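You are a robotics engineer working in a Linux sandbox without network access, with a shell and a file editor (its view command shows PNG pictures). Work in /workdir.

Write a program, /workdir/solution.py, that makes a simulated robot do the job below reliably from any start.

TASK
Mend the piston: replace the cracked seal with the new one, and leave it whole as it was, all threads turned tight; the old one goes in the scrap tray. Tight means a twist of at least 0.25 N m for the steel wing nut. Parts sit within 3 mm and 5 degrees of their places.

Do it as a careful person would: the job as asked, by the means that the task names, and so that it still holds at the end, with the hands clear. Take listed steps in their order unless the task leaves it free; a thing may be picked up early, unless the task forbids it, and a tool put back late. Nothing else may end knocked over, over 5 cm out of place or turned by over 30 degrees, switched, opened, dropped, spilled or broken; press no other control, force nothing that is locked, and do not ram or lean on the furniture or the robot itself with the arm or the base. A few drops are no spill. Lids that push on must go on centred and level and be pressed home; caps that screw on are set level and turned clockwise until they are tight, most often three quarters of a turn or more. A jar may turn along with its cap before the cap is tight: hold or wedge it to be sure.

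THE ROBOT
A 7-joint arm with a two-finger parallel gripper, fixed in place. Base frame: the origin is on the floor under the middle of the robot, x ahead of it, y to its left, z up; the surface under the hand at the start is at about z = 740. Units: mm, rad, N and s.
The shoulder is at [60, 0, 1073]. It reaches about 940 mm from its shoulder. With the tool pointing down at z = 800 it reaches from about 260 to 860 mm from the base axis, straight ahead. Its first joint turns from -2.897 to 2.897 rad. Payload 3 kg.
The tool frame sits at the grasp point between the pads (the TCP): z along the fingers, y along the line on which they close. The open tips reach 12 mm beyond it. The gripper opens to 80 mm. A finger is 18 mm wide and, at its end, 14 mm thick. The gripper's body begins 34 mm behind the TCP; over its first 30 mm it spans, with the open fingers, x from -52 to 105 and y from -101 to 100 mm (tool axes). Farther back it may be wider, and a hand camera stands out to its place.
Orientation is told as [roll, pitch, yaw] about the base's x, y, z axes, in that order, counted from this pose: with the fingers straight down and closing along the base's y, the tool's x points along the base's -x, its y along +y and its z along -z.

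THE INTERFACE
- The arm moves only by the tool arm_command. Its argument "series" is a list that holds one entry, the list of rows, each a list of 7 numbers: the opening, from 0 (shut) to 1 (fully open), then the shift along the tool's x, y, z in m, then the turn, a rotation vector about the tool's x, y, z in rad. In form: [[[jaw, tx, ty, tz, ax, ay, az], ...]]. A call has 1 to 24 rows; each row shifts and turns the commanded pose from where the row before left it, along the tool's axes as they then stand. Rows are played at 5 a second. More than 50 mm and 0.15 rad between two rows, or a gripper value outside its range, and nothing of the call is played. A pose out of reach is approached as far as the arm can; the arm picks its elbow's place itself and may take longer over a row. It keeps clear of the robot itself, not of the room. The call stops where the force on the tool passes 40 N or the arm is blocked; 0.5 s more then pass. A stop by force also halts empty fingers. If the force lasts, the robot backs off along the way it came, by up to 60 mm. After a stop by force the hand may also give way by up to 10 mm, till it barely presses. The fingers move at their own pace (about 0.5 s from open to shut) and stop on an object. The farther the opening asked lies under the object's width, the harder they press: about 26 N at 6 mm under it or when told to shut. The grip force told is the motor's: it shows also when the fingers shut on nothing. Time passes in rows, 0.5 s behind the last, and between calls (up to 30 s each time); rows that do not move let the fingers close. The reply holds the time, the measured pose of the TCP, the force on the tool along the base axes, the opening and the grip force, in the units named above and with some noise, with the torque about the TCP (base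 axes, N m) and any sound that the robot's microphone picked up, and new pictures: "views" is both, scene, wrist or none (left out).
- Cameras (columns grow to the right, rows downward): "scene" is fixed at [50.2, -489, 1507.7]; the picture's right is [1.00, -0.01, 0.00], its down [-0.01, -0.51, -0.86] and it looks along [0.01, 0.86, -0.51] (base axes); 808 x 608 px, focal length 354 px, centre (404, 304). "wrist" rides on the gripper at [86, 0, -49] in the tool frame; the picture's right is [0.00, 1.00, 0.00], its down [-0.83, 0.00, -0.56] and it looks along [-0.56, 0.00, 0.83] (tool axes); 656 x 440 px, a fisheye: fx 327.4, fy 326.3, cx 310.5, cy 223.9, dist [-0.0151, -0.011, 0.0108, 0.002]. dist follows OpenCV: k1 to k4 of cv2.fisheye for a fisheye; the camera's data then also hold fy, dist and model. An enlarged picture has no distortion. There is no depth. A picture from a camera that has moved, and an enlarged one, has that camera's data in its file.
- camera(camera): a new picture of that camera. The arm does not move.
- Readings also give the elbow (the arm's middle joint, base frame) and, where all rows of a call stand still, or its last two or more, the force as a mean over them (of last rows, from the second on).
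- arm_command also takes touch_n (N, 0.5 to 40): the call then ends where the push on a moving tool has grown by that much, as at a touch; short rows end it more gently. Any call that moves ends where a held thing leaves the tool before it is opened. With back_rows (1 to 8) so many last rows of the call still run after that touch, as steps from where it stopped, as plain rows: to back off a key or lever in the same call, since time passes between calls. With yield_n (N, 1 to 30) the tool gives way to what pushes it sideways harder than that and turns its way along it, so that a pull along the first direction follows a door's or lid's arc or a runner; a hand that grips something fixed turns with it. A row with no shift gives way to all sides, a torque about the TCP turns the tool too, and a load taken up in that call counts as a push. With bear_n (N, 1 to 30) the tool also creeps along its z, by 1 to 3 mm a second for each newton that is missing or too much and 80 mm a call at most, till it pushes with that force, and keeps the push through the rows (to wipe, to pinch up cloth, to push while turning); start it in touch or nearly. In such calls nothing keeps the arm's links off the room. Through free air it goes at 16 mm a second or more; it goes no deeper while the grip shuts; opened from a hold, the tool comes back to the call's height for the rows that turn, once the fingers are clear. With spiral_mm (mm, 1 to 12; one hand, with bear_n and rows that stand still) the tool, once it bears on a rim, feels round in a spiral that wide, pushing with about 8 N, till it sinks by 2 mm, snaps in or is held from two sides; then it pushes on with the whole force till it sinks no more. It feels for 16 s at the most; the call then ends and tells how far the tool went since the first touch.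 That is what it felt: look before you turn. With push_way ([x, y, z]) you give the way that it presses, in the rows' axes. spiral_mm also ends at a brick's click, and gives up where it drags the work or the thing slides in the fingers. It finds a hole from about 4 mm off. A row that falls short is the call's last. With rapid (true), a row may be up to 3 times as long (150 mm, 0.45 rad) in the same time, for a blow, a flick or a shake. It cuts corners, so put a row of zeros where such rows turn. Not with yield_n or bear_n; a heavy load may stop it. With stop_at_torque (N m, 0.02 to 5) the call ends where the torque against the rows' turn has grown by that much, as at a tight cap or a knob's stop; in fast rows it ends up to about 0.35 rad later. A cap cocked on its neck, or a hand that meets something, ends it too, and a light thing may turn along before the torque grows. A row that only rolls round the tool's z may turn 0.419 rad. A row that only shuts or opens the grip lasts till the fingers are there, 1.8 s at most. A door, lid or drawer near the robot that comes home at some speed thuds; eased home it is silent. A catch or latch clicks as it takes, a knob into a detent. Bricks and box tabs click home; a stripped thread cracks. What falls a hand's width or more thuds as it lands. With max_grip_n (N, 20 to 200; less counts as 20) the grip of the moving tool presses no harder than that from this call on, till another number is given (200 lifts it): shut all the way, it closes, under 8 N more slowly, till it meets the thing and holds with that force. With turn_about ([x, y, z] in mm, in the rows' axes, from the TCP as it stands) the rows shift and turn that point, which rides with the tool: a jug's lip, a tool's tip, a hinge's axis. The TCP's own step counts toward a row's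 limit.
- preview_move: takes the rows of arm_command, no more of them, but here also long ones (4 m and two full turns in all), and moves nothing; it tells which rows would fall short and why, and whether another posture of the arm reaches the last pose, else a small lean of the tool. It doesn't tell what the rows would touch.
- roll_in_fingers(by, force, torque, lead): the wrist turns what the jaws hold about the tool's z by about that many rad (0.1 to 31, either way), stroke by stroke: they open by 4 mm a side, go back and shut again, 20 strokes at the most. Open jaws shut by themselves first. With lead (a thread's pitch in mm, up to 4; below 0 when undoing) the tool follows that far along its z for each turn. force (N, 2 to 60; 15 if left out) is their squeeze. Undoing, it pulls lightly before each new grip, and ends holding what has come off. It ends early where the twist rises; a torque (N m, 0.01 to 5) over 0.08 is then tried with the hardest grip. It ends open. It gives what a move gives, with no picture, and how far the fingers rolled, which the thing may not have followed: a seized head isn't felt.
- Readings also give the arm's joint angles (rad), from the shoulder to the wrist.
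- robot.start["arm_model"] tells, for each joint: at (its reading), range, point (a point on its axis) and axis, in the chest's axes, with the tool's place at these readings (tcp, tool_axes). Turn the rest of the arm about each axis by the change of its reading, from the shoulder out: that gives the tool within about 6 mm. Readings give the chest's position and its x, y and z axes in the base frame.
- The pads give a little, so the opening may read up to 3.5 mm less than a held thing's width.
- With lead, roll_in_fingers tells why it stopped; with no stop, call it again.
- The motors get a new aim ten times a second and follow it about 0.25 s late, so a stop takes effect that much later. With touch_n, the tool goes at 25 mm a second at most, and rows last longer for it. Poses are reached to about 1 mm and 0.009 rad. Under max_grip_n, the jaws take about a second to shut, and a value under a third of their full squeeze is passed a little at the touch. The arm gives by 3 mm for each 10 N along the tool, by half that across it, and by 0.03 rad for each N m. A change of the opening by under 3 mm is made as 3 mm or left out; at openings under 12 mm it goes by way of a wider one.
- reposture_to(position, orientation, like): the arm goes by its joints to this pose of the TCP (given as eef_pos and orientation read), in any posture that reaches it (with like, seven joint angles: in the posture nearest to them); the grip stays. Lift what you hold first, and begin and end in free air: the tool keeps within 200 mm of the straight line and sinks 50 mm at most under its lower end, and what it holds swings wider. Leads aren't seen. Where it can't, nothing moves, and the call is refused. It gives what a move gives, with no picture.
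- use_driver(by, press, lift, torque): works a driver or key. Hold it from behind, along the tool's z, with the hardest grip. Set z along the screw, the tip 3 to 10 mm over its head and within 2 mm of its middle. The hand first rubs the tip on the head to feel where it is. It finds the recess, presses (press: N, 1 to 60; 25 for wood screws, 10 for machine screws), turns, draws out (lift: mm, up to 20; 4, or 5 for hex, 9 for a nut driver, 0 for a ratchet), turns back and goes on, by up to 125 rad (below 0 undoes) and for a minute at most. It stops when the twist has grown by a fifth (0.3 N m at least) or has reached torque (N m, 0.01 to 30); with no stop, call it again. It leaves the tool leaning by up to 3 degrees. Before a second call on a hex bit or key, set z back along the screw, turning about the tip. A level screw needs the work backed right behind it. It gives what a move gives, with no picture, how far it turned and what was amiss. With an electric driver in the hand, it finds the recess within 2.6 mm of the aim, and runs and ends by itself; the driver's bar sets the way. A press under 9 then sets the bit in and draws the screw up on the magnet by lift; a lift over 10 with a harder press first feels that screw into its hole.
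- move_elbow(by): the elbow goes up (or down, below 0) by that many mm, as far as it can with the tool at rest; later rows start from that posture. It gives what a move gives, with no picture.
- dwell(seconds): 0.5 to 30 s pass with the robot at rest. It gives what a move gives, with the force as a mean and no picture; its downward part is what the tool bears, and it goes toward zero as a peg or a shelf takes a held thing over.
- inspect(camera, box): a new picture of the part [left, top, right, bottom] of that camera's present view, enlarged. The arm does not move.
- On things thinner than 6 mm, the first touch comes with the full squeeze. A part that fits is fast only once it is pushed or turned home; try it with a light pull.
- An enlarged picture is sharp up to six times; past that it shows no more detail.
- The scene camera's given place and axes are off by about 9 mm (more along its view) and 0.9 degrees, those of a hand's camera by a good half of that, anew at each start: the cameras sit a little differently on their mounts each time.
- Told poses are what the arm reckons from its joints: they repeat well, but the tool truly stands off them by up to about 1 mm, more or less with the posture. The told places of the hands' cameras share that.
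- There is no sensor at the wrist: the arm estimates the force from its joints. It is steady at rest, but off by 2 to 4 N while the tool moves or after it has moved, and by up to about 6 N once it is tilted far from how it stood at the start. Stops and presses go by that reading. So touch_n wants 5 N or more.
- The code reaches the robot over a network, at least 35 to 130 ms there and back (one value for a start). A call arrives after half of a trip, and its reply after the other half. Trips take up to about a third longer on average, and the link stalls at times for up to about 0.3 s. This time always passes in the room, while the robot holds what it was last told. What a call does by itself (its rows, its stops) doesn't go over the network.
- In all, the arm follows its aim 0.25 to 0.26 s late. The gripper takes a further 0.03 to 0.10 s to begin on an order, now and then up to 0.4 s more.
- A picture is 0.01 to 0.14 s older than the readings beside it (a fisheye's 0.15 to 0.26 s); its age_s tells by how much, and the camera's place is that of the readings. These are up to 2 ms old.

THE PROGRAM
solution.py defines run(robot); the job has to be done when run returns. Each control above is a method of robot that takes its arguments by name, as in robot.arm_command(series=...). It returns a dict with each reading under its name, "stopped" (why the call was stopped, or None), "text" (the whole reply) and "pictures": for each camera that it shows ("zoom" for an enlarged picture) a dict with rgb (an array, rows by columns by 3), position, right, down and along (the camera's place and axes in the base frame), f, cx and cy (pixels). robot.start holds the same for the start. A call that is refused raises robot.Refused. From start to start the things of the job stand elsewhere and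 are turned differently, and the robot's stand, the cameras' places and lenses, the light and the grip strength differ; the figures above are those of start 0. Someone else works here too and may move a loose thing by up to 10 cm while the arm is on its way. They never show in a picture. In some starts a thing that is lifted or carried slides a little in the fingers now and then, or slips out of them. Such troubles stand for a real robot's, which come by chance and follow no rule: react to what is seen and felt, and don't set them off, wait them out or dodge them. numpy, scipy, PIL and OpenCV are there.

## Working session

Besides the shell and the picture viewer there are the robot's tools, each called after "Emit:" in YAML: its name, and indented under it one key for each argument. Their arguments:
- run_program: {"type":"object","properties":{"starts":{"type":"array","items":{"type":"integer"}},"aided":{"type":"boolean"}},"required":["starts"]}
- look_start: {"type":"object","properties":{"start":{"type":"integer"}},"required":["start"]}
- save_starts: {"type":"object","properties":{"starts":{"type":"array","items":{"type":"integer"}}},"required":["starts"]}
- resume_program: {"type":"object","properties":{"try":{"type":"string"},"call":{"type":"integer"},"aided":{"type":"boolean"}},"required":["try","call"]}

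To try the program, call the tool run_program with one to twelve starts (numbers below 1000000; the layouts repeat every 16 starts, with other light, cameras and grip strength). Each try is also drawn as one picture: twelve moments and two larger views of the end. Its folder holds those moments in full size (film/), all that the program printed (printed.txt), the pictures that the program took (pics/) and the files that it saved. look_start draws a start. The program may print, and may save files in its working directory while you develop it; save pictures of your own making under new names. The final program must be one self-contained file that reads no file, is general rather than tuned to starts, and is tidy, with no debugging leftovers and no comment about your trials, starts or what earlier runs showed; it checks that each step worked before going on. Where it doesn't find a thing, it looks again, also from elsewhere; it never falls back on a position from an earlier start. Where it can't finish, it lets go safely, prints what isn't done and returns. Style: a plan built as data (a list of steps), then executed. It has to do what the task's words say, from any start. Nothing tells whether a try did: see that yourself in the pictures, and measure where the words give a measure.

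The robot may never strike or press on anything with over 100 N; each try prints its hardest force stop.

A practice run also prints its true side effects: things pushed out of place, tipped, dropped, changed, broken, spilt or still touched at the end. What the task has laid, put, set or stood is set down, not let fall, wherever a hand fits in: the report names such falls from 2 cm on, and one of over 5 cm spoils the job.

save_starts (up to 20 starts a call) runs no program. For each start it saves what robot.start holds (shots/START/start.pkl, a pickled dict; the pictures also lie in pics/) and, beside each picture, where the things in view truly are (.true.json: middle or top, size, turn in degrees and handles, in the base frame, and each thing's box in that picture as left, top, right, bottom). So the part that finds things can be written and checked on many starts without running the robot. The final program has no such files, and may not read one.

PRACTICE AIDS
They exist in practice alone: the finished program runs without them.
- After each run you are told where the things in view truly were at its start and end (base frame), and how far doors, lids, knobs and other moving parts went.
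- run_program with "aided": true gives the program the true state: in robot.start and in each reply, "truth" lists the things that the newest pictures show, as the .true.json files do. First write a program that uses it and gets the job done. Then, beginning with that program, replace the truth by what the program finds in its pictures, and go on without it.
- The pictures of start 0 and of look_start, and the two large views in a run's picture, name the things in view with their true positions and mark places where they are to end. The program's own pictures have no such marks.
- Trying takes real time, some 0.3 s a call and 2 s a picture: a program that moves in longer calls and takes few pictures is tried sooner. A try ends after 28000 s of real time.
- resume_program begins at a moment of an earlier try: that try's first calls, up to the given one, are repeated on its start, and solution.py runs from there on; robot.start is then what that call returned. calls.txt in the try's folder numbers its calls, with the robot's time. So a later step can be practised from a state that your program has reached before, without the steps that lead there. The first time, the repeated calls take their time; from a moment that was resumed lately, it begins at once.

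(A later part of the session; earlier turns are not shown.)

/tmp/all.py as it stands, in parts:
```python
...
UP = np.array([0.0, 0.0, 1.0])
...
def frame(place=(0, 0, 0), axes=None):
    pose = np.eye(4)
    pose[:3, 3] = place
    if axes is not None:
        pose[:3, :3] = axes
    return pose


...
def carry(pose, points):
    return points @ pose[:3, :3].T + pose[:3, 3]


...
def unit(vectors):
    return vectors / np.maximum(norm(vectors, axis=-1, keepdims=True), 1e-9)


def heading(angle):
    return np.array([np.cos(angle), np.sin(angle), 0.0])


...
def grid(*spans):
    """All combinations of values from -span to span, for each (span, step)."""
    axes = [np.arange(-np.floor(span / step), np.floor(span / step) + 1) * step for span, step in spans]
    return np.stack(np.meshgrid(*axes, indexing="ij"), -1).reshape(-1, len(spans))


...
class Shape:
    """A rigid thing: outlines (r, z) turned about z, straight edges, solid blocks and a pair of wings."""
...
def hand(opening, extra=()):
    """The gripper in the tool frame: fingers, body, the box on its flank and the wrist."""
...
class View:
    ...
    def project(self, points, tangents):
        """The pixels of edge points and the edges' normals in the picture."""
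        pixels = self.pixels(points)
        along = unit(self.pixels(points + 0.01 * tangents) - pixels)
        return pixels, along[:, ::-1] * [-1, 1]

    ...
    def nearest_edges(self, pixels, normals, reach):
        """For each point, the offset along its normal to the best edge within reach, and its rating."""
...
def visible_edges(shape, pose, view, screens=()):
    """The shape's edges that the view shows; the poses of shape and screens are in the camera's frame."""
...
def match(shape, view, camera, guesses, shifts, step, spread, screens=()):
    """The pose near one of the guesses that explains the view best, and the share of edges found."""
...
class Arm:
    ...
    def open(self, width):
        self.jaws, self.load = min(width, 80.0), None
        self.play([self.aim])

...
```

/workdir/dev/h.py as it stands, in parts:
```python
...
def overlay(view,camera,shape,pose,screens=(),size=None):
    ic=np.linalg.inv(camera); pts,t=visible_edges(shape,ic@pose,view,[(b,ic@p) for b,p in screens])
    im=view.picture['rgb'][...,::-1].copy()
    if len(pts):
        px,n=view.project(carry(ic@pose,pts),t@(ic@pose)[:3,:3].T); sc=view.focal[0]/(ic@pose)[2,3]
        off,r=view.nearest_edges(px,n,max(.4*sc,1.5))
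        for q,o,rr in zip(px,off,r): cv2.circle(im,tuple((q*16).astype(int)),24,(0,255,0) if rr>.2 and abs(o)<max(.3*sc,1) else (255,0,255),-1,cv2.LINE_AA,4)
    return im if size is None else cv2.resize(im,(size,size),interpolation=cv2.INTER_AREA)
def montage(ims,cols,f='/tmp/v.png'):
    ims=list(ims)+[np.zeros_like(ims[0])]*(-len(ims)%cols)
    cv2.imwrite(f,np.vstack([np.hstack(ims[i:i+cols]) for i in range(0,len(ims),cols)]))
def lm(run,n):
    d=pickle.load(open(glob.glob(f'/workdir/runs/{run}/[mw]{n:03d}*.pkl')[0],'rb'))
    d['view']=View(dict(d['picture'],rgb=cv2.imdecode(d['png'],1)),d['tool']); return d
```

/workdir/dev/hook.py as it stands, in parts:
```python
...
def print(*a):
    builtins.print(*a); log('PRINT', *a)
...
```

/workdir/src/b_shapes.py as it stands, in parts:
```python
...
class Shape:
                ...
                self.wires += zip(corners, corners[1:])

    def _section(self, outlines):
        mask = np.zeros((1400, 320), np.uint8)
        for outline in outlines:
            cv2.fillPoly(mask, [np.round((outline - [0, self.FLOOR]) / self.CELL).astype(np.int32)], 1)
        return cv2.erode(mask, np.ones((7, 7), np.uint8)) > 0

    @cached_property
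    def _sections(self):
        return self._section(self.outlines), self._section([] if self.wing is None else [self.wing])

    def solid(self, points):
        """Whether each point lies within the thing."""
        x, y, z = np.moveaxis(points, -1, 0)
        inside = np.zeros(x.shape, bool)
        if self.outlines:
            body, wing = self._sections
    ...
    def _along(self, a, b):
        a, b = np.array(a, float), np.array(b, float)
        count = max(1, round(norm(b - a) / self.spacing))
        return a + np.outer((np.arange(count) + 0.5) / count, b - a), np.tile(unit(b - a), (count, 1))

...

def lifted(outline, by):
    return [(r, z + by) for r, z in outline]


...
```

View /tmp/v.png

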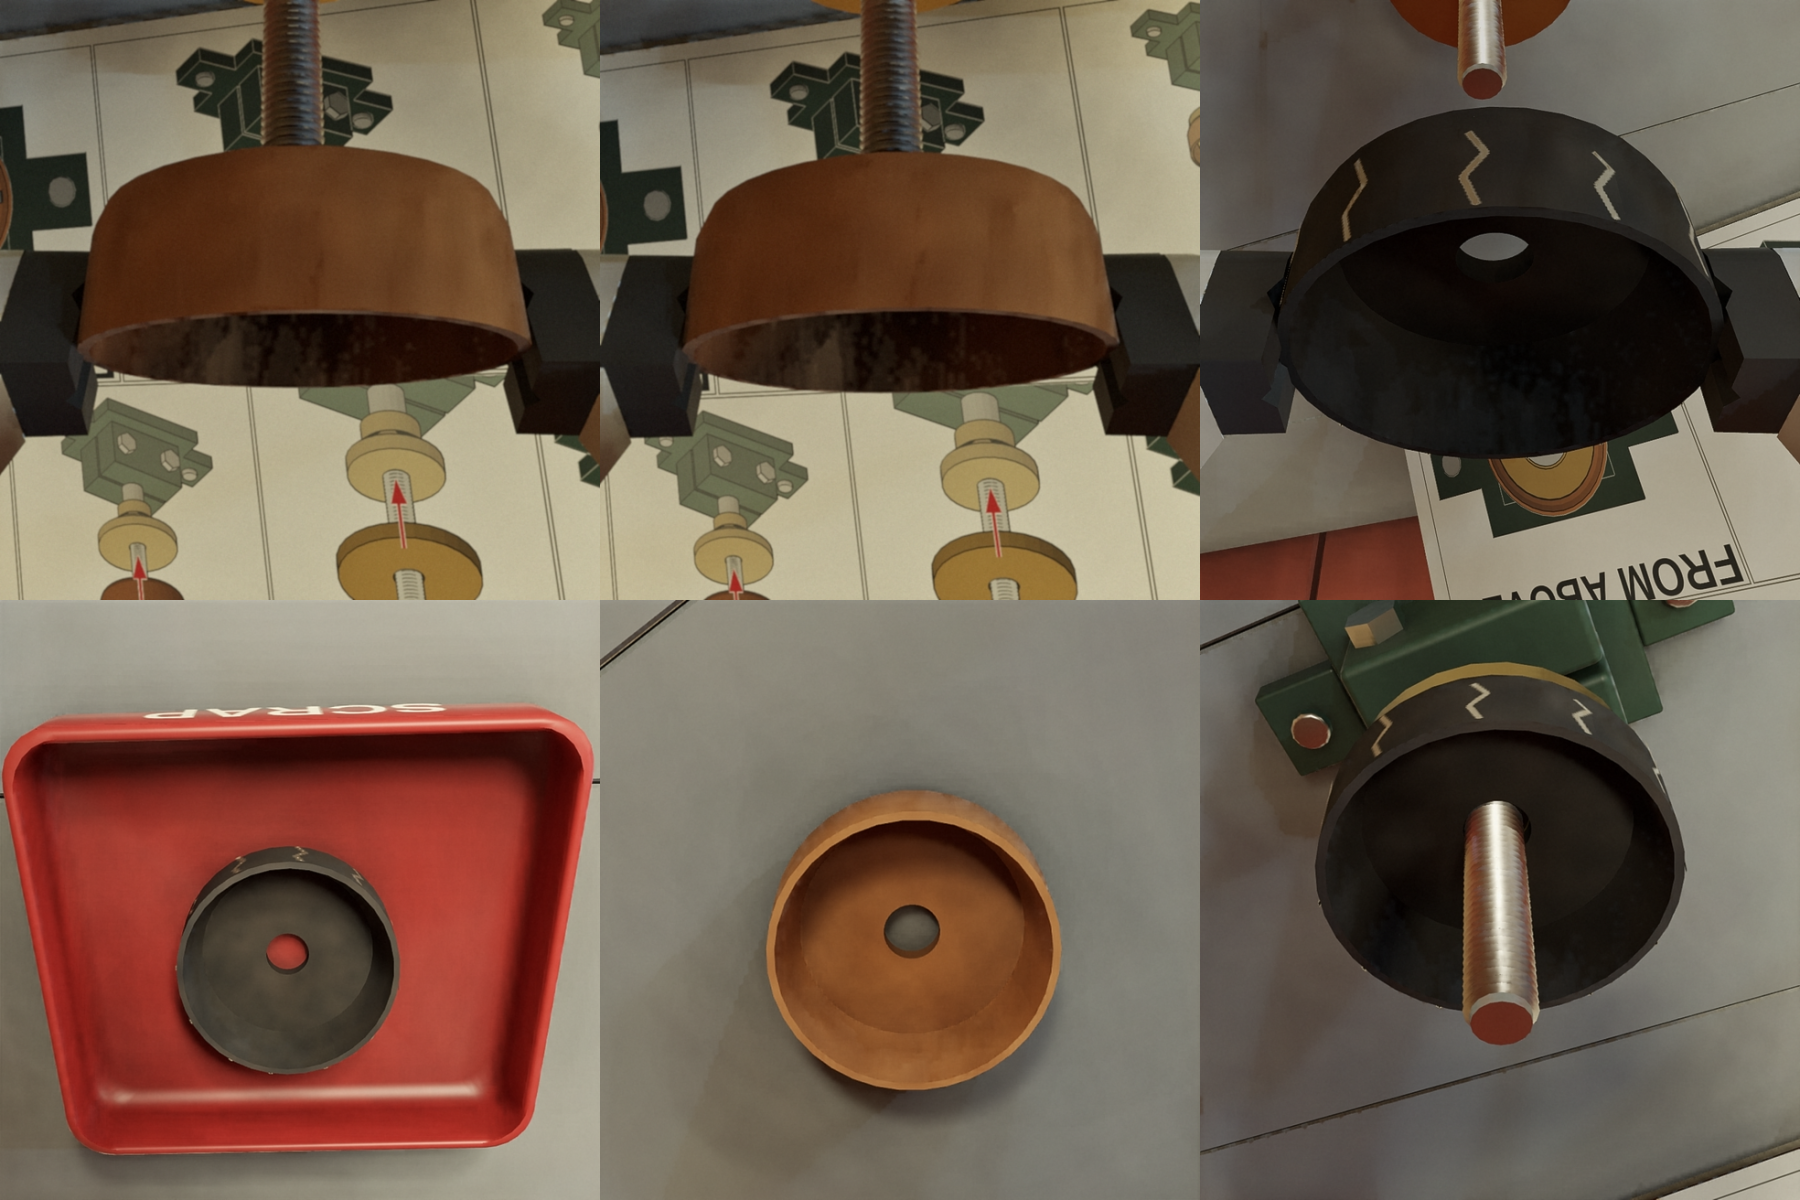

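```bash
cd /workdir && cat > dev/t9.py <<'EOF'
exec(open('/workdir/dev/h.py').read())
data=[]
for run,n in (('011_start11',51),('011_start11',65),('011_start11',43),('011_start11',42),('011_start2',37),('011_start2',66),('011_start2',75),('011_start2',11),('011_start2',41)):
    d=lm(run,n); data.append([d['view'],d['pose'],d['opening'],d['camera']])
data[0][1]=frame([677.4,-99.2,870.8]); data[-1][1]=frame([527.3,453.2,744])
make=lambda p:Shape([[(p[6],0),(p[0],0),(p[1],p[2]),(p[3],19),(p[4],19),(p[5],p[7]),(p[6],p[7])]]); names='base kink kz rim rimin floor hole fz'.split()
p=np.array([25.0,27.5,4,28.4,26.85,22.85,5.75,4])
for it in range(4):
    for d in data: d[1],q=match(make(p),d[0],d[3],[d[1]],grid((1,.5),(1,.5),(1,.5)),.5,[1,1,1,.02,.02,0],[(hand(d[2]),d[0].tool)])
    def score(p):
        s=[]
        for v,g,op,cam in data:
            ic=np.linalg.inv(cam); pts,t=visible_edges(make(p),ic@g,v,[(hand(op),ic@v.tool)])
            px,n=v.project(carry(ic@g,pts),t@(ic@g)[:3,:3].T); sc=v.focal[0]/(ic@g)[2,3]
            off,r=v.nearest_edges(px,n,.6*sc); s.append(np.sum(r*np.exp(-(off/sc/.2)**2))/400)
        return np.mean(s)
    for k in range(len(p)):
        ds=np.arange(-1.5,1.51,.15) if it<2 else np.arange(-.2,.21,.05)
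        sc=[score(p+d*np.eye(len(p))[k]) for d in ds]
        if it==1 and k<3: print(names[k],(p[k]+ds).round(1),np.round(sc,3)*100)
        p[k]+=ds[np.argmax(sc)]
    print(dict(zip(names,p.round(2).tolist())),score(p))
montage([overlay(d[0],d[3],make(p),d[1],[(hand(d[2]),d[0].tool)],600) for d in [data[k] for k in (0,2,4,5,7,8)]],3)
EOF
time python3 dev/t9.py
```

```text
{'base': 26.35, 'kink': 28.25, 'kz': 4.15, 'rim': 28.4, 'rimin': 26.85, 'floor': 22.85, 'hole': 5.75, 'fz': 4.0} 0.5483279343340991
base [24.8 25.  25.2 25.3 25.4 25.6 25.7 25.9 26.  26.2 26.4 26.5 26.6 26.8 26.9 27.1 27.2 27.4 27.6 27.7 27.8] [54.6 54.5 54.5 54.5 54.6 54.9 55.3 55.6 56.  56.8 56.8 56.2 55.4 55.  55.1 55.6 56.  55.9 55.9 56.  56.1]
kink [26.8 26.9 27.  27.2 27.4 27.5 27.6 27.8 28.  28.1 28.2 28.4 28.6 28.7 28.8 29.  29.2 29.3 29.4 29.6 29.8] [50.6 50.7 50.8 50.7 50.5 50.4 50.4 50.6 52.1 54.9 56.8 56.3 54.3 52.5 51.3 50.1 49.8 49.4 49.1 49.  48.7]
kz [2.6 2.8 2.9 3.1 3.2 3.4 3.5 3.7 3.8 4.  4.1 4.3 4.4 4.6 4.7 4.9 5.  5.2 5.3 5.5 5.6] [52.3 53.1 53.4 53.9 54.4 54.7 55.3 55.9 56.4 56.7 56.8 56.8 56.8 56.4 55.9 55.3 54.7 54.  53.4 53.  52.7]
{'base': 26.35, 'kink': 28.25, 'kz': 4.15, 'rim': 28.4, 'rimin': 26.85, 'floor': 22.85, 'hole': 5.75, 'fz': 4.0} 0.5681848495871181
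{'base': 26.25, 'kink': 28.3, 'kz': 4.35, 'rim': 28.4, 'rimin': 26.85, 'floor': 22.9, 'hole': 5.75, 'fz': 4.0} 0.5740762896897679
{'base': 26.25, 'kink': 28.3, 'kz': 4.5, 'rim': 28.4, 'rimin': 26.85, 'floor': 22.9, 'hole': 5.75, 'fz': 4.05} 0.5761326104540332
real	1m27.272s
user	1m26.864s
sys	0m0.241s
```

View /tmp/v.png

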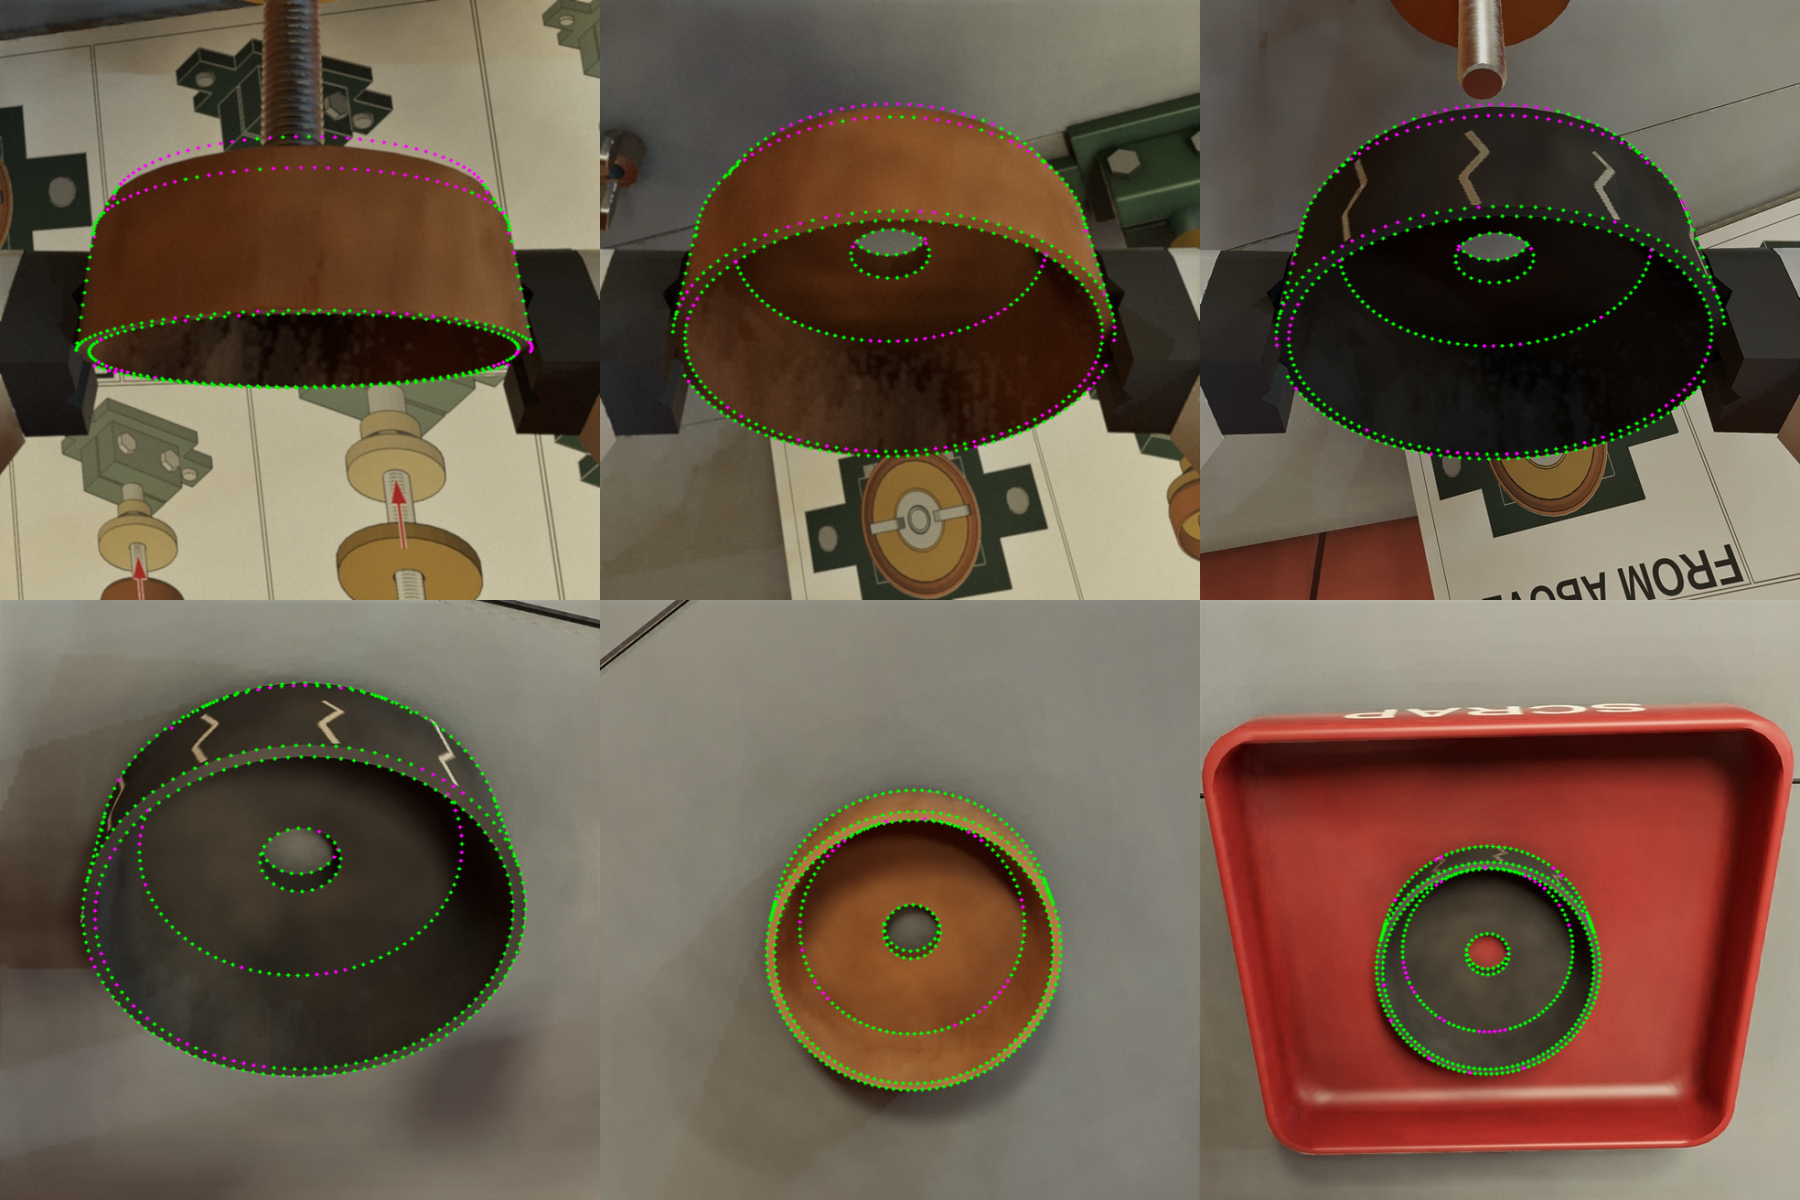

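```bash
cd /workdir && awk '$1>310' runs/011_start2/log.txt | grep -v "spots\|wide\|has_colour" | grep -v "TRUE \(?!old\)" | cut -c1-230 | sed -n 1,125p
```

```text
 311.9   roomiest [638.44 296.29 920.05] [ 0.47  0.   -0.    0.  ] room 30.0
 311.9       #229 14  [638.4, 297.0, 921.0] [0.0, 0.003, 0.475] F [-0.5, 0.9, 0.0] Tz 0.01 o 65.5 
 316.8   match 056_cup [656.84 296.94 735.44] yaw -0.2 tilt 0.0 share 0.08 moved [18.4   0.65 -4.61] cpu 0.4
 316.8       #232 16  [410.4, -189.5, 1092.0] [-0.003, -0.199, -0.499] F [0.5, 1.3, -1.0] Tz -0.34 o 65.5 
 323.1   roomiest [716.34 219.09 920.05] [ 0.32  0.   -0.    0.  ] room 30.0
 323.1       #235 15  [716.6, 218.1, 920.8] [-0.003, 0.002, 0.319] F [0.4, 2.7, -0.9] Tz -0.05 o 65.5 
 329.0   match 058_cup [726.87 226.91 740.97] yaw 0.2 tilt 0.0 share 0.14 moved [10.53  7.82  0.92] cpu 0.4
 329.0 PRINT Trouble: the cracked seal is nowhere to be seen.
 329.0 recover 
 329.0 pick_up cracked seal
 329.0   roomiest [527.65 453.5  920.05] [ 0.77  0.   -0.    0.  ] room 30.0
 329.0       #238 7  [529.2, 453.6, 919.4] [-0.002, 0.002, 0.765] F [0.3, 1.3, -0.2] Tz -0.19 o 65.5 
 333.5   match 059_cup [527.64 452.86 744.19] yaw 2.9 tilt 0.0 share 0.86 moved [-0.01 -0.64  4.14] cpu 0.4
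 333.5   roomiest [527.64 452.86 763.19] [ 1.29  0.   -0.    0.  ] room 4.1
 333.5   roomiest [527.64 452.86 763.19] [ 0.25  0.   -0.    0.  ] room 6.8
 333.5   roomiest [527.21 425.66 763.19] [-0.02  0.   -0.    0.  ] room 11.0
 333.5       #241 1  [528.8, 454.6, 920.6] [-0.002, 0.0, 0.765] F [0.6, 1.4, -0.9] Tz -0.23 o 16.0 
 336.5       #242 6  [528.1, 426.7, 920.5] [0.0, 0.0, -0.025] F [-0.9, 1.7, 0.0] Tz -0.06 o 16.0 
 338.3       #243 5  [528.3, 426.5, 806.1] [0.0, 0.0, -0.019] F [-1.0, 1.2, 0.2] Tz -0.14 o 16.0 
 341.1   match 060_cup [527.87 453.19 744.12] yaw 3.1 tilt 0.0 share 0.79 moved [ 0.23  0.33 -0.07] cpu 0.4
 341.1 grasp cracked seal   
 341.1       #246 1  [528.1, 426.1, 805.8] [0.0, 0.0, -0.021] F [-1.3, 1.2, 0.1] Tz -0.14 o 16.0 
 342.5       #247 3  [528.2, 426.0, 795.2] [0.0, 0.0, -0.021] F [0.0, 1.3, 0.6] Tz -0.05 o 16.0 
 343.8       #248 9 {'touch_n': 8} [527.4, 426.5, 762.9] [-0.002, 0.002, -0.012] F [-1.2, 0.8, 0.6] Tz -0.09 o 16.0 
 346.2       TRUE cracked seal [527.0, 453.0, 754.0] -65.0 1
 346.2       #249 2  [527.4, 426.5, 762.8] [-0.002, 0.002, -0.012] F [-1.2, 0.7, 0.6] Tz -0.08 o 4.6 
 347.5       TRUE cracked seal [527.0, 453.0, 911.0] -65.0 1
 347.5       #250 7  [527.2, 426.7, 919.6] [-0.002, 0.002, -0.012] F [-1.4, 0.6, -1.3] Tz -0.11 o 4.6 
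 349.5   free_spot [316.   424.   740.05]
 349.5       TRUE cracked seal [294.0, 438.0, 931.0] -6.0 1
 349.5       #251 8  [316.0, 425.0, 940.1] [-0.004, 0.004, 1.025] F [-0.9, 1.2, -1.7] Tz -0.1 o 4.6 
 352.9   match 062_cup [293.7  437.83 921.5 ] yaw 63.1 tilt 0.6 share 0.78 moved [ 0.31 -0.83  0.03] cpu 0.3
 352.9   check_grip [ 0.36 26.03 18.6 ] axis [  -3.7   -11.17 -999.93]
 352.9 set_down 
 352.9   roomiest [340.89 417.11 758.95] [ 1.29  0.   -0.01  0.  ] room 30.0
 352.9       TRUE cracked seal [316.0, 424.0, 911.0] 9.0 0
 352.9       #255 2  [341.3, 417.5, 919.8] [-0.007, 0.0, 1.288] F [-1.1, 0.0, -0.2] Tz -0.14 o 4.6 
 354.8       TRUE cracked seal [315.0, 424.0, 790.0] 9.0 0
 354.8       #256 5  [339.8, 417.4, 798.8] [-0.009, -0.002, 1.289] F [0.6, 0.4, -0.9] Tz -0.09 o 4.6 
 357.5   match 063_cup [315.03 424.12 780.19] yaw 80.3 tilt 0.3 share 0.83 moved [ 0.17 -0.16  0.23] cpu 0.3
 357.5   check_grip [ 0.32 26.04 18.62] axis [  -2.88  -10.49 -999.94]
 357.5       TRUE cracked seal [315.0, 424.0, 759.0] 9.0 0
 357.5       #259 3  [339.8, 417.1, 768.4] [-0.007, 0.0, 1.288] F [0.2, -1.9, 0.3] Tz -0.06 o 4.6 
 359.2       TRUE cracked seal [316.0, 425.0, 750.0] 9.0 0
 359.2       #260 6 {'touch_n': 6.0} [340.7, 417.8, 759.0] [-0.007, 0.0, 1.288] F [-0.3, -0.7, 0.7] Tz -0.04 o 4.6 ['stopped in row 6: the force on the tool changed by as much as was asked; the commanded pose now lies on the ro']
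 361.0       TRUE cracked seal [316.0, 425.0, 749.0] 9.0 0
 361.0       #261 1  [340.7, 417.8, 758.9] [-0.007, 0.0, 1.288] F [-0.3, 0.0, -0.4] Tz -0.04 o 14.6 
 362.1       #262 4  [341.0, 417.0, 803.6] [-0.007, 0.0, 1.286] F [-0.1, 0.7, -2.7] Tz -0.08 o 14.6 
 364.7   match 064_cup [316.11 424.76 739.95] yaw -1.6 tilt 0.0 share 0.78 moved [ 0.11  0.76 -0.11] cpu 0.4
 364.7 pick_up cracked seal
 364.7   roomiest [316.11 424.76 920.05] [ 1.03  0.   -0.    0.  ] room 25.7
 364.7       #265 5  [340.1, 417.2, 920.0] [-0.007, -0.002, 1.286] F [-1.0, 0.5, -1.3] Tz -0.16 o 14.6 
 366.9       #266 2  [315.1, 425.7, 919.7] [0.0, 0.002, 1.025] F [0.1, 0.6, -1.4] Tz 0.01 o 14.6 
 369.1   match 065_cup [316.1  424.22 740.47] yaw 3.5 tilt 0.0 share 0.84 moved [-0.01 -0.55  0.41] cpu 0.4
 369.1   roomiest [316.1  424.22 759.47] [ 1.03  0.   -0.    0.  ] room 25.3
 369.1       #269 1  [315.4, 425.7, 919.7] [0.0, 0.002, 1.026] F [0.3, 0.5, -1.4] Tz -0.02 o 78.8 
 371.0       #270 5  [315.9, 425.2, 800.9] [0.0, 0.002, 1.028] F [-0.3, 0.0, 1.4] Tz -0.04 o 78.8 
 373.8   match 066_cup [315.82 424.56 739.89] yaw 1.6 tilt 0.0 share 0.76 moved [-0.27  0.34 -0.58] cpu 0.3
 373.8 grasp cracked seal   
 373.8       #273 1  [316.1, 424.6, 800.1] [0.0, 0.002, 1.028] F [-0.1, -0.2, 0.9] Tz -0.05 o 78.8 
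 375.1       #274 3  [315.6, 425.0, 791.0] [0.0, 0.002, 1.028] F [-0.9, 0.0, -0.1] Tz -0.09 o 78.8 
 376.3       #275 9 {'touch_n': 8} [316.0, 425.0, 758.0] [0.0, 0.002, 1.026] F [-0.7, 0.5, 0.8] Tz -0.11 o 78.8 
 378.8       TRUE cracked seal [316.0, 425.0, 750.0] 9.0 0
 378.8       #276 2  [315.9, 425.0, 758.0] [0.0, 0.002, 1.026] F [-0.6, 0.5, 0.8] Tz -0.11 o 55.5 
 380.0       TRUE cracked seal [286.0, 432.0, 749.0] 18.0 0
 380.0       #277 7  [315.2, 424.7, 878.4] [0.004, 0.002, 1.026] F [0.4, -0.7, -2.3] Tz -0.07 o 45.4 ['stopped in row 6: the held thing left the tool; the commanded pose is now the measured one']
 381.6 PRINT Trouble: the cracked seal slipped out of the fingers.
 381.6 recover 
 381.6       #278 1  [314.9, 424.8, 878.6] [0.005, 0.003, 1.026] F [0.1, -0.8, -2.2] Tz -0.07 o 70.7 
 382.9       #279 2  [315.2, 424.3, 919.9] [0.005, 0.003, 1.026] F [0.2, 0.2, -1.9] Tz -0.05 o 70.7 
 383.9 pick_up cracked seal
 383.9   roomiest [315.2  424.7  920.05] [ 1.03  0.   -0.    0.  ] room 25.2
 385.1   match 067_cup [292.12 432.77 738.81] yaw 0.8 tilt 0.0 share 0.27 moved [-23.08   8.07  -1.24] cpu 0.3
 385.1   roomiest [288.21 431.49 920.05] [ 1.08  0.   -0.    0.  ] room 18.4
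 385.1       #283 1  [288.5, 431.0, 920.5] [0.002, -0.005, 1.084] F [0.9, -0.5, -0.9] Tz -0.07 o 70.7 
 387.9   match 069_cup [286.26 431.93 740.32] yaw 3.4 tilt 0.0 share 0.84 moved [-1.95  0.44  0.26] cpu 0.3
 387.9   roomiest [286.26 431.93 759.32] [ 0.56 -0.08  0.13  0.  ] room 30.0
 387.9       #286 1  [287.9, 431.6, 920.5] [0.002, -0.003, 1.084] F [0.6, -0.8, -1.0] Tz -0.07 o 78.7 
 389.3       #287 5  [286.8, 432.4, 920.1] [-0.004, 0.154, 0.562] F [-0.1, -0.1, 0.4] Tz -0.01 o 78.7 
 390.9       #288 5  [286.3, 431.8, 801.7] [-0.004, 0.152, 0.565] F [0.3, 0.5, 1.1] Tz -0.06 o 78.7 
 393.7   match 070_cup [286.22 432.08 740.04] yaw 8.4 tilt 0.0 share 0.79 moved [-0.04  0.15 -0.28] cpu 0.3
 393.7 grasp cracked seal   
 393.7       #291 1  [286.0, 431.7, 801.7] [-0.004, 0.152, 0.565] F [0.0, 0.5, 1.2] Tz -0.06 o 78.7 
 395.1       #292 3  [286.0, 431.4, 791.0] [-0.004, 0.152, 0.565] F [0.4, 0.3, 0.4] Tz 0.03 o 78.7 
 396.4       #293 8 {'touch_n': 8} [286.6, 432.9, 759.7] [0.007, 0.147, 0.567] F [-1.0, 1.4, 0.9] Tz 0.03 o 78.7 
 398.6       TRUE cracked seal [286.0, 433.0, 750.0] 18.0 0
 398.6       #294 2  [286.6, 432.9, 759.7] [0.007, 0.145, 0.567] F [-1.0, 1.4, 0.7] Tz 0.02 o 54.7 
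 399.9       TRUE cracked seal [287.0, 432.0, 749.0] 16.0 0
 399.9       #295 7  [286.7, 432.3, 835.9] [0.009, 0.145, 0.569] F [1.8, 0.4, -0.8] Tz -0.04 o 0.0 ['stopped in row 4: the held thing left the tool; the commanded pose is now the measured one']
 401.2 PRINT Trouble: the cracked seal slipped out of the fingers.
 401.2 recover 
 401.2       #296 1  [286.7, 432.4, 835.8] [0.009, 0.145, 0.569] F [1.8, 0.5, -0.6] Tz -0.03 o 25.1 
 402.2       #297 4  [285.8, 432.0, 919.9] [0.009, 0.145, 0.569] F [0.3, 2.3, 0.1] Tz -0.07 o 25.1 
 403.7 pick_up cracked seal
 403.7   roomiest [286.7  432.3  920.05] [ 1.09  0.   -0.    0.  ] room 18.5
 403.7       #298 5  [286.6, 432.5, 920.4] [-0.003, 0.002, 1.089] F [-1.1, 0.3, -0.4] Tz -0.1 o 25.1 
 406.5   match 071_cup [287.24 431.84 740.41] yaw -18.0 tilt 0.0 share 0.78 moved [ 0.54 -0.46  0.35] cpu 0.4
 406.5   roomiest [287.24 431.84 759.41] [ 0.56 -0.08  0.13  0.  ] room 30.0
 406.5       #301 1  [286.7, 432.4, 920.4] [-0.002, 0.002, 1.088] F [-1.1, 0.3, -0.3] Tz -0.11 o 78.5 
 408.3       #302 5  [286.7, 432.2, 920.1] [0.0, 0.152, 0.562] F [0.2, 3.4, -1.1] Tz 0.05 o 78.5 
 410.1       #303 5  [287.0, 432.8, 800.9] [0.0, 0.152, 0.564] F [0.1, 1.1, 0.9] Tz -0.08 o 78.5 
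 412.9   match 072_cup [287.19 432.13 740.2 ] yaw -20.5 tilt 0.0 share 0.81 moved [-0.05  0.29 -0.21] cpu 0.3
 412.9 grasp cracked seal   
 412.9       #306 1  [286.9, 432.4, 801.0] [0.0, 0.152, 0.564] F [0.1, 1.1, 0.8] Tz -0.09 o 78.5 
 414.2       #307 3  [286.7, 432.2, 791.2] [0.0, 0.152, 0.564] F [1.3, 1.5, 2.1] Tz -0.04 o 78.5 
 415.5       #308 9 {'touch_n': 8} [287.7, 432.9, 758.6] [0.0, 0.152, 0.564] F [0.5, 2.1, 1.1] Tz 0.02 o 78.5 
 417.9       TRUE cracked seal [287.0, 433.0, 750.0] 16.0 0
 417.9       #309 2  [287.6, 433.0, 758.7] [0.0, 0.152, 0.564] F [0.5, 2.2, 1.1] Tz 0.01 o 54.7 
 419.2       TRUE cracked seal [290.0, 426.0, 749.0] 8.0 0
 419.2       #310 7  [287.0, 432.2, 870.4] [0.003, 0.143, 0.562] F [-0.6, 2.7, -1.4] Tz 0.05 o 0.0 ['stopped in row 5: the held thing left the tool; the commanded pose is now the measured one']
 420.7 PRINT Trouble: the cracked seal slipped out of the fingers.
 420.7 recover 
 420.7       #311 1  [286.9, 432.2, 870.6] [0.003, 0.147, 0.562] F [-0.8, 3.0, -1.1] Tz 0.03 o 25.1 
 421.8       #312 2  [286.6, 432.1, 920.3] [0.003, 0.145, 0.562] F [0.6, 1.2, -1.2] Tz -0.07 o 25.1 
 422.9 pick_up cracked seal
 422.9   roomiest [287.   432.2  920.05] [ 1.09  0.   -0.    0.  ] room 18.5
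 422.9       #313 5  [286.9, 432.4, 920.2] [0.006, 0.0, 1.086] F [-0.2, 2.0, -0.5] Tz -0.09 o 25.1 
 425.7   match 073_cup [290.17 425.64 740.23] yaw -15.7 tilt 0.0 share 0.78 moved [ 3.17 -6.56  0.18] cpu 0.3
 425.7   roomiest [290.17 425.64 759.23] [ 0.55 -0.08  0.13  0.  ] room 27.6
 425.7       #316 1  [286.9, 432.4, 920.1] [0.005, 0.0, 1.082] F [0.0, 2.0, -0.6] Tz -0.08 o 78.5 
 427.5       #317 5  [290.3, 425.9, 920.1] [0.003, 0.155, 0.548] F [1.0, 2.1, -1.3] Tz 0.0 o 78.5 
 429.2       #318 5  [290.0, 426.2, 801.2] [0.004, 0.155, 0.551] F [-0.7, 1.3, 0.1] Tz -0.03 o 78.5 
 431.9   match 074_cup [290.12 426.3  740.07] yaw -11.9 tilt 0.0 share 0.81 moved [-0.06  0.66 -0.16] cpu 0.3
 431.9 grasp cracked seal   
 431.9       #321 1  [290.8, 426.5, 801.5] [0.004, 0.154, 0.551] F [-1.0, 1.0, 0.3] Tz -0.01 o 78.5 
```

```bash
cd /workdir && python3 - <<'EOF'
import re
p='src/b_shapes.py'; s=open(p).read()
old=s[s.index('    @cached_property\n    def creases'):s.index('def lifted')]
new='''    def _ring(self, radius, z):
        angle = np.linspace(0, 2 * np.pi, round(2 * np.pi * radius / self.spacing), endpoint=False)
        outward = np.column_stack([np.cos(angle), np.sin(angle), 0 * angle])
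        return radius * outward + z * UP, np.cross(UP, outward)

    def _corners(self, sharp):
        """The outlines' sharp or blunt corners, each with the directions of the two sides that meet there."""
        for outline in self.outlines:
            sides = unit(np.roll(outline, -1, 0) - outline)
            for corner, before, after in zip(outline, np.roll(sides, 1, 0), sides):
                if corner[0] > 0 and (before @ after < 0.76) == sharp:
                    yield corner, before, after

    @cached_property
    def creases(self):
        """Points on the sharp edges, and the edges' directions there."""
        pieces = [self._along(a, b) for a, b in self.wires]
        pieces += [self._ring(*corner) for corner, _, _ in self._corners(sharp=True)]
        return [np.vstack(column) for column in zip(*pieces)]

    @cached_property
    def ball(self):
        """The middle and the radius of a ball that holds the thing."""
        points = self.creases[0]
        middle = (points.min(0) + points.max(0)) / 2
        return middle, norm(points - middle, axis=1).max()

    def edges(self, eye):
        """The sharp edges and the contours of the round faces, as seen from this place."""
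        pieces = [self.creases]
        for corner, *sides in self._corners(sharp=False):
            points, tangents = self._ring(*corner)
            outward, sight = np.cross(tangents, UP), eye - points
            facing = [((dz * outward - dr * UP) * sight).sum(1) > 0 for dr, dz in sides]
            pieces.append((points[facing[0] != facing[1]], tangents[facing[0] != facing[1]]))
        for outline in self.outlines:
            for (r0, z0), (r1, z1) in zip(outline, outline[1:]):
                if z1 - z0 < 2:
                    continue
                cosine = (r0 + (r1 - r0) * (eye[2] - z0) / (z1 - z0)) / max(np.hypot(*eye[:2]), 1e-6)
                for side in (-1, 1) if abs(cosine) < 1 else ():
                    outward = heading(np.arctan2(eye[1], eye[0]) + side * np.arccos(cosine))
                    pieces.append(self._along(r0 * outward + z0 * UP, r1 * outward + z1 * UP))
        return [np.vstack(column) for column in zip(*pieces)]


'''
s=s.replace(old,new); open(p,'w').write(s)
EOF
cat > dev/t9.py <<'EOF'
exec(open('/workdir/dev/h.py').read())
data=[]
for run,n in (('011_start11',51),('011_start11',65),('011_start11',43),('011_start11',42),('011_start2',37),('011_start2',66),('011_start2',75),('011_start2',11),('011_start2',41)):
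    d=lm(run,n); data.append([d['view'],d['pose'],d['opening'],d['camera']])
data[0][1]=frame([677.4,-99.2,870.8]); data[-1][1]=frame([527.3,453.2,744])
make=lambda p:Shape([[(5.75,0),(p[0],0),(p[1],p[2]),(p[3],p[4]),(28.4,19),(26.85,19),(22.9,4),(5.75,4)]]); names='base r1 z1 r2 z2'.split()
p=np.array([24.5,27.1,1.6,28.3,4.3])
for it in range(3):
    for d in data: d[1],q=match(make(p),d[0],d[3],[d[1]],grid((1,.5),(1,.5),(1,.5)),.5,[1,1,1,.02,.02,0],[(hand(d[2]),d[0].tool)])
    def score(p):
        s=[]
        for v,g,op,cam in data:
            ic=np.linalg.inv(cam); pts,t=visible_edges(make(p),ic@g,v,[(hand(op),ic@v.tool)])
            k=pts[:,2]<15; k&=np.hypot(pts[:,0],pts[:,1])>23.5; pts,t=pts[k],t[k]
            px,n=v.project(carry(ic@g,pts),t@(ic@g)[:3,:3].T); sc=v.focal[0]/(ic@g)[2,3]
            off,r=v.nearest_edges(px,n,.6*sc); s.append(np.mean(r*np.exp(-(off/sc/.2)**2)))
        return np.mean(s)
    for k in range(len(p)):
        ds=np.arange(-.6,.61,.1) if it<2 else np.arange(-.2,.21,.05)
        sc=[score(p+d*np.eye(len(p))[k]) for d in ds]
        if it==1: print(names[k],(p[k]+ds).round(1),np.round(sc,3)*100)
        p[k]+=ds[np.argmax(sc)]
    print(dict(zip(names,p.round(2).tolist())),score(p))
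montage([overlay(d[0],d[3],make(p),d[1],[(hand(d[2]),d[0].tool)],600) for d in [data[k] for k in (0,2,4,5,7,8)]],3)
EOF
time python3 dev/t9.py
```

```text
{'base': 23.9, 'r1': 27.1, 'z1': 1.5, 'r2': 28.3, 'z2': 4.6} 0.6873133739903883
base [23.3 23.4 23.5 23.6 23.7 23.8 23.9 24.  24.1 24.2 24.3 24.4 24.5] [69.6 69.6 69.6 69.6 69.4 69.4 69.3 69.2 68.9 68.5 67.9 67.6 66.9]
r1 [26.5 26.6 26.7 26.8 26.9 27.  27.1 27.2 27.3 27.4 27.5 27.6 27.7] [42.  42.9 44.8 46.6 56.4 66.4 69.6 59.9 48.1 40.3 36.7 33.3 31.3]
z1 [0.9 1.  1.1 1.2 1.3 1.4 1.5 1.6 1.7 1.8 1.9 2.  2.1] [37.1 39.2 41.8 46.9 55.3 64.  69.6 68.2 61.4 53.7 49.7 46.1 43.3]
r2 [27.7 27.8 27.9 28.  28.1 28.2 28.3 28.4 28.5 28.6 28.7 28.8 28.9] [38.1 38.  38.3 40.7 46.8 58.8 69.6 67.6 58.2 49.2 43.3 33.6 30. ]
z2 [4.  4.1 4.2 4.3 4.4 4.5 4.6 4.7 4.8 4.9 5.  5.1 5.2] [61.3 63.2 64.9 67.  68.4 69.2 69.6 69.2 68.5 65.4 63.4 61.4 59.3]
{'base': 23.3, 'r1': 27.1, 'z1': 1.5, 'r2': 28.3, 'z2': 4.6} 0.6960498616600751
{'base': 23.1, 'r1': 27.1, 'z1': 1.55, 'r2': 28.35, 'z2': 4.8} 0.7268707624949932
real	0m28.548s
user	0m28.337s
sys	0m0.240s
```

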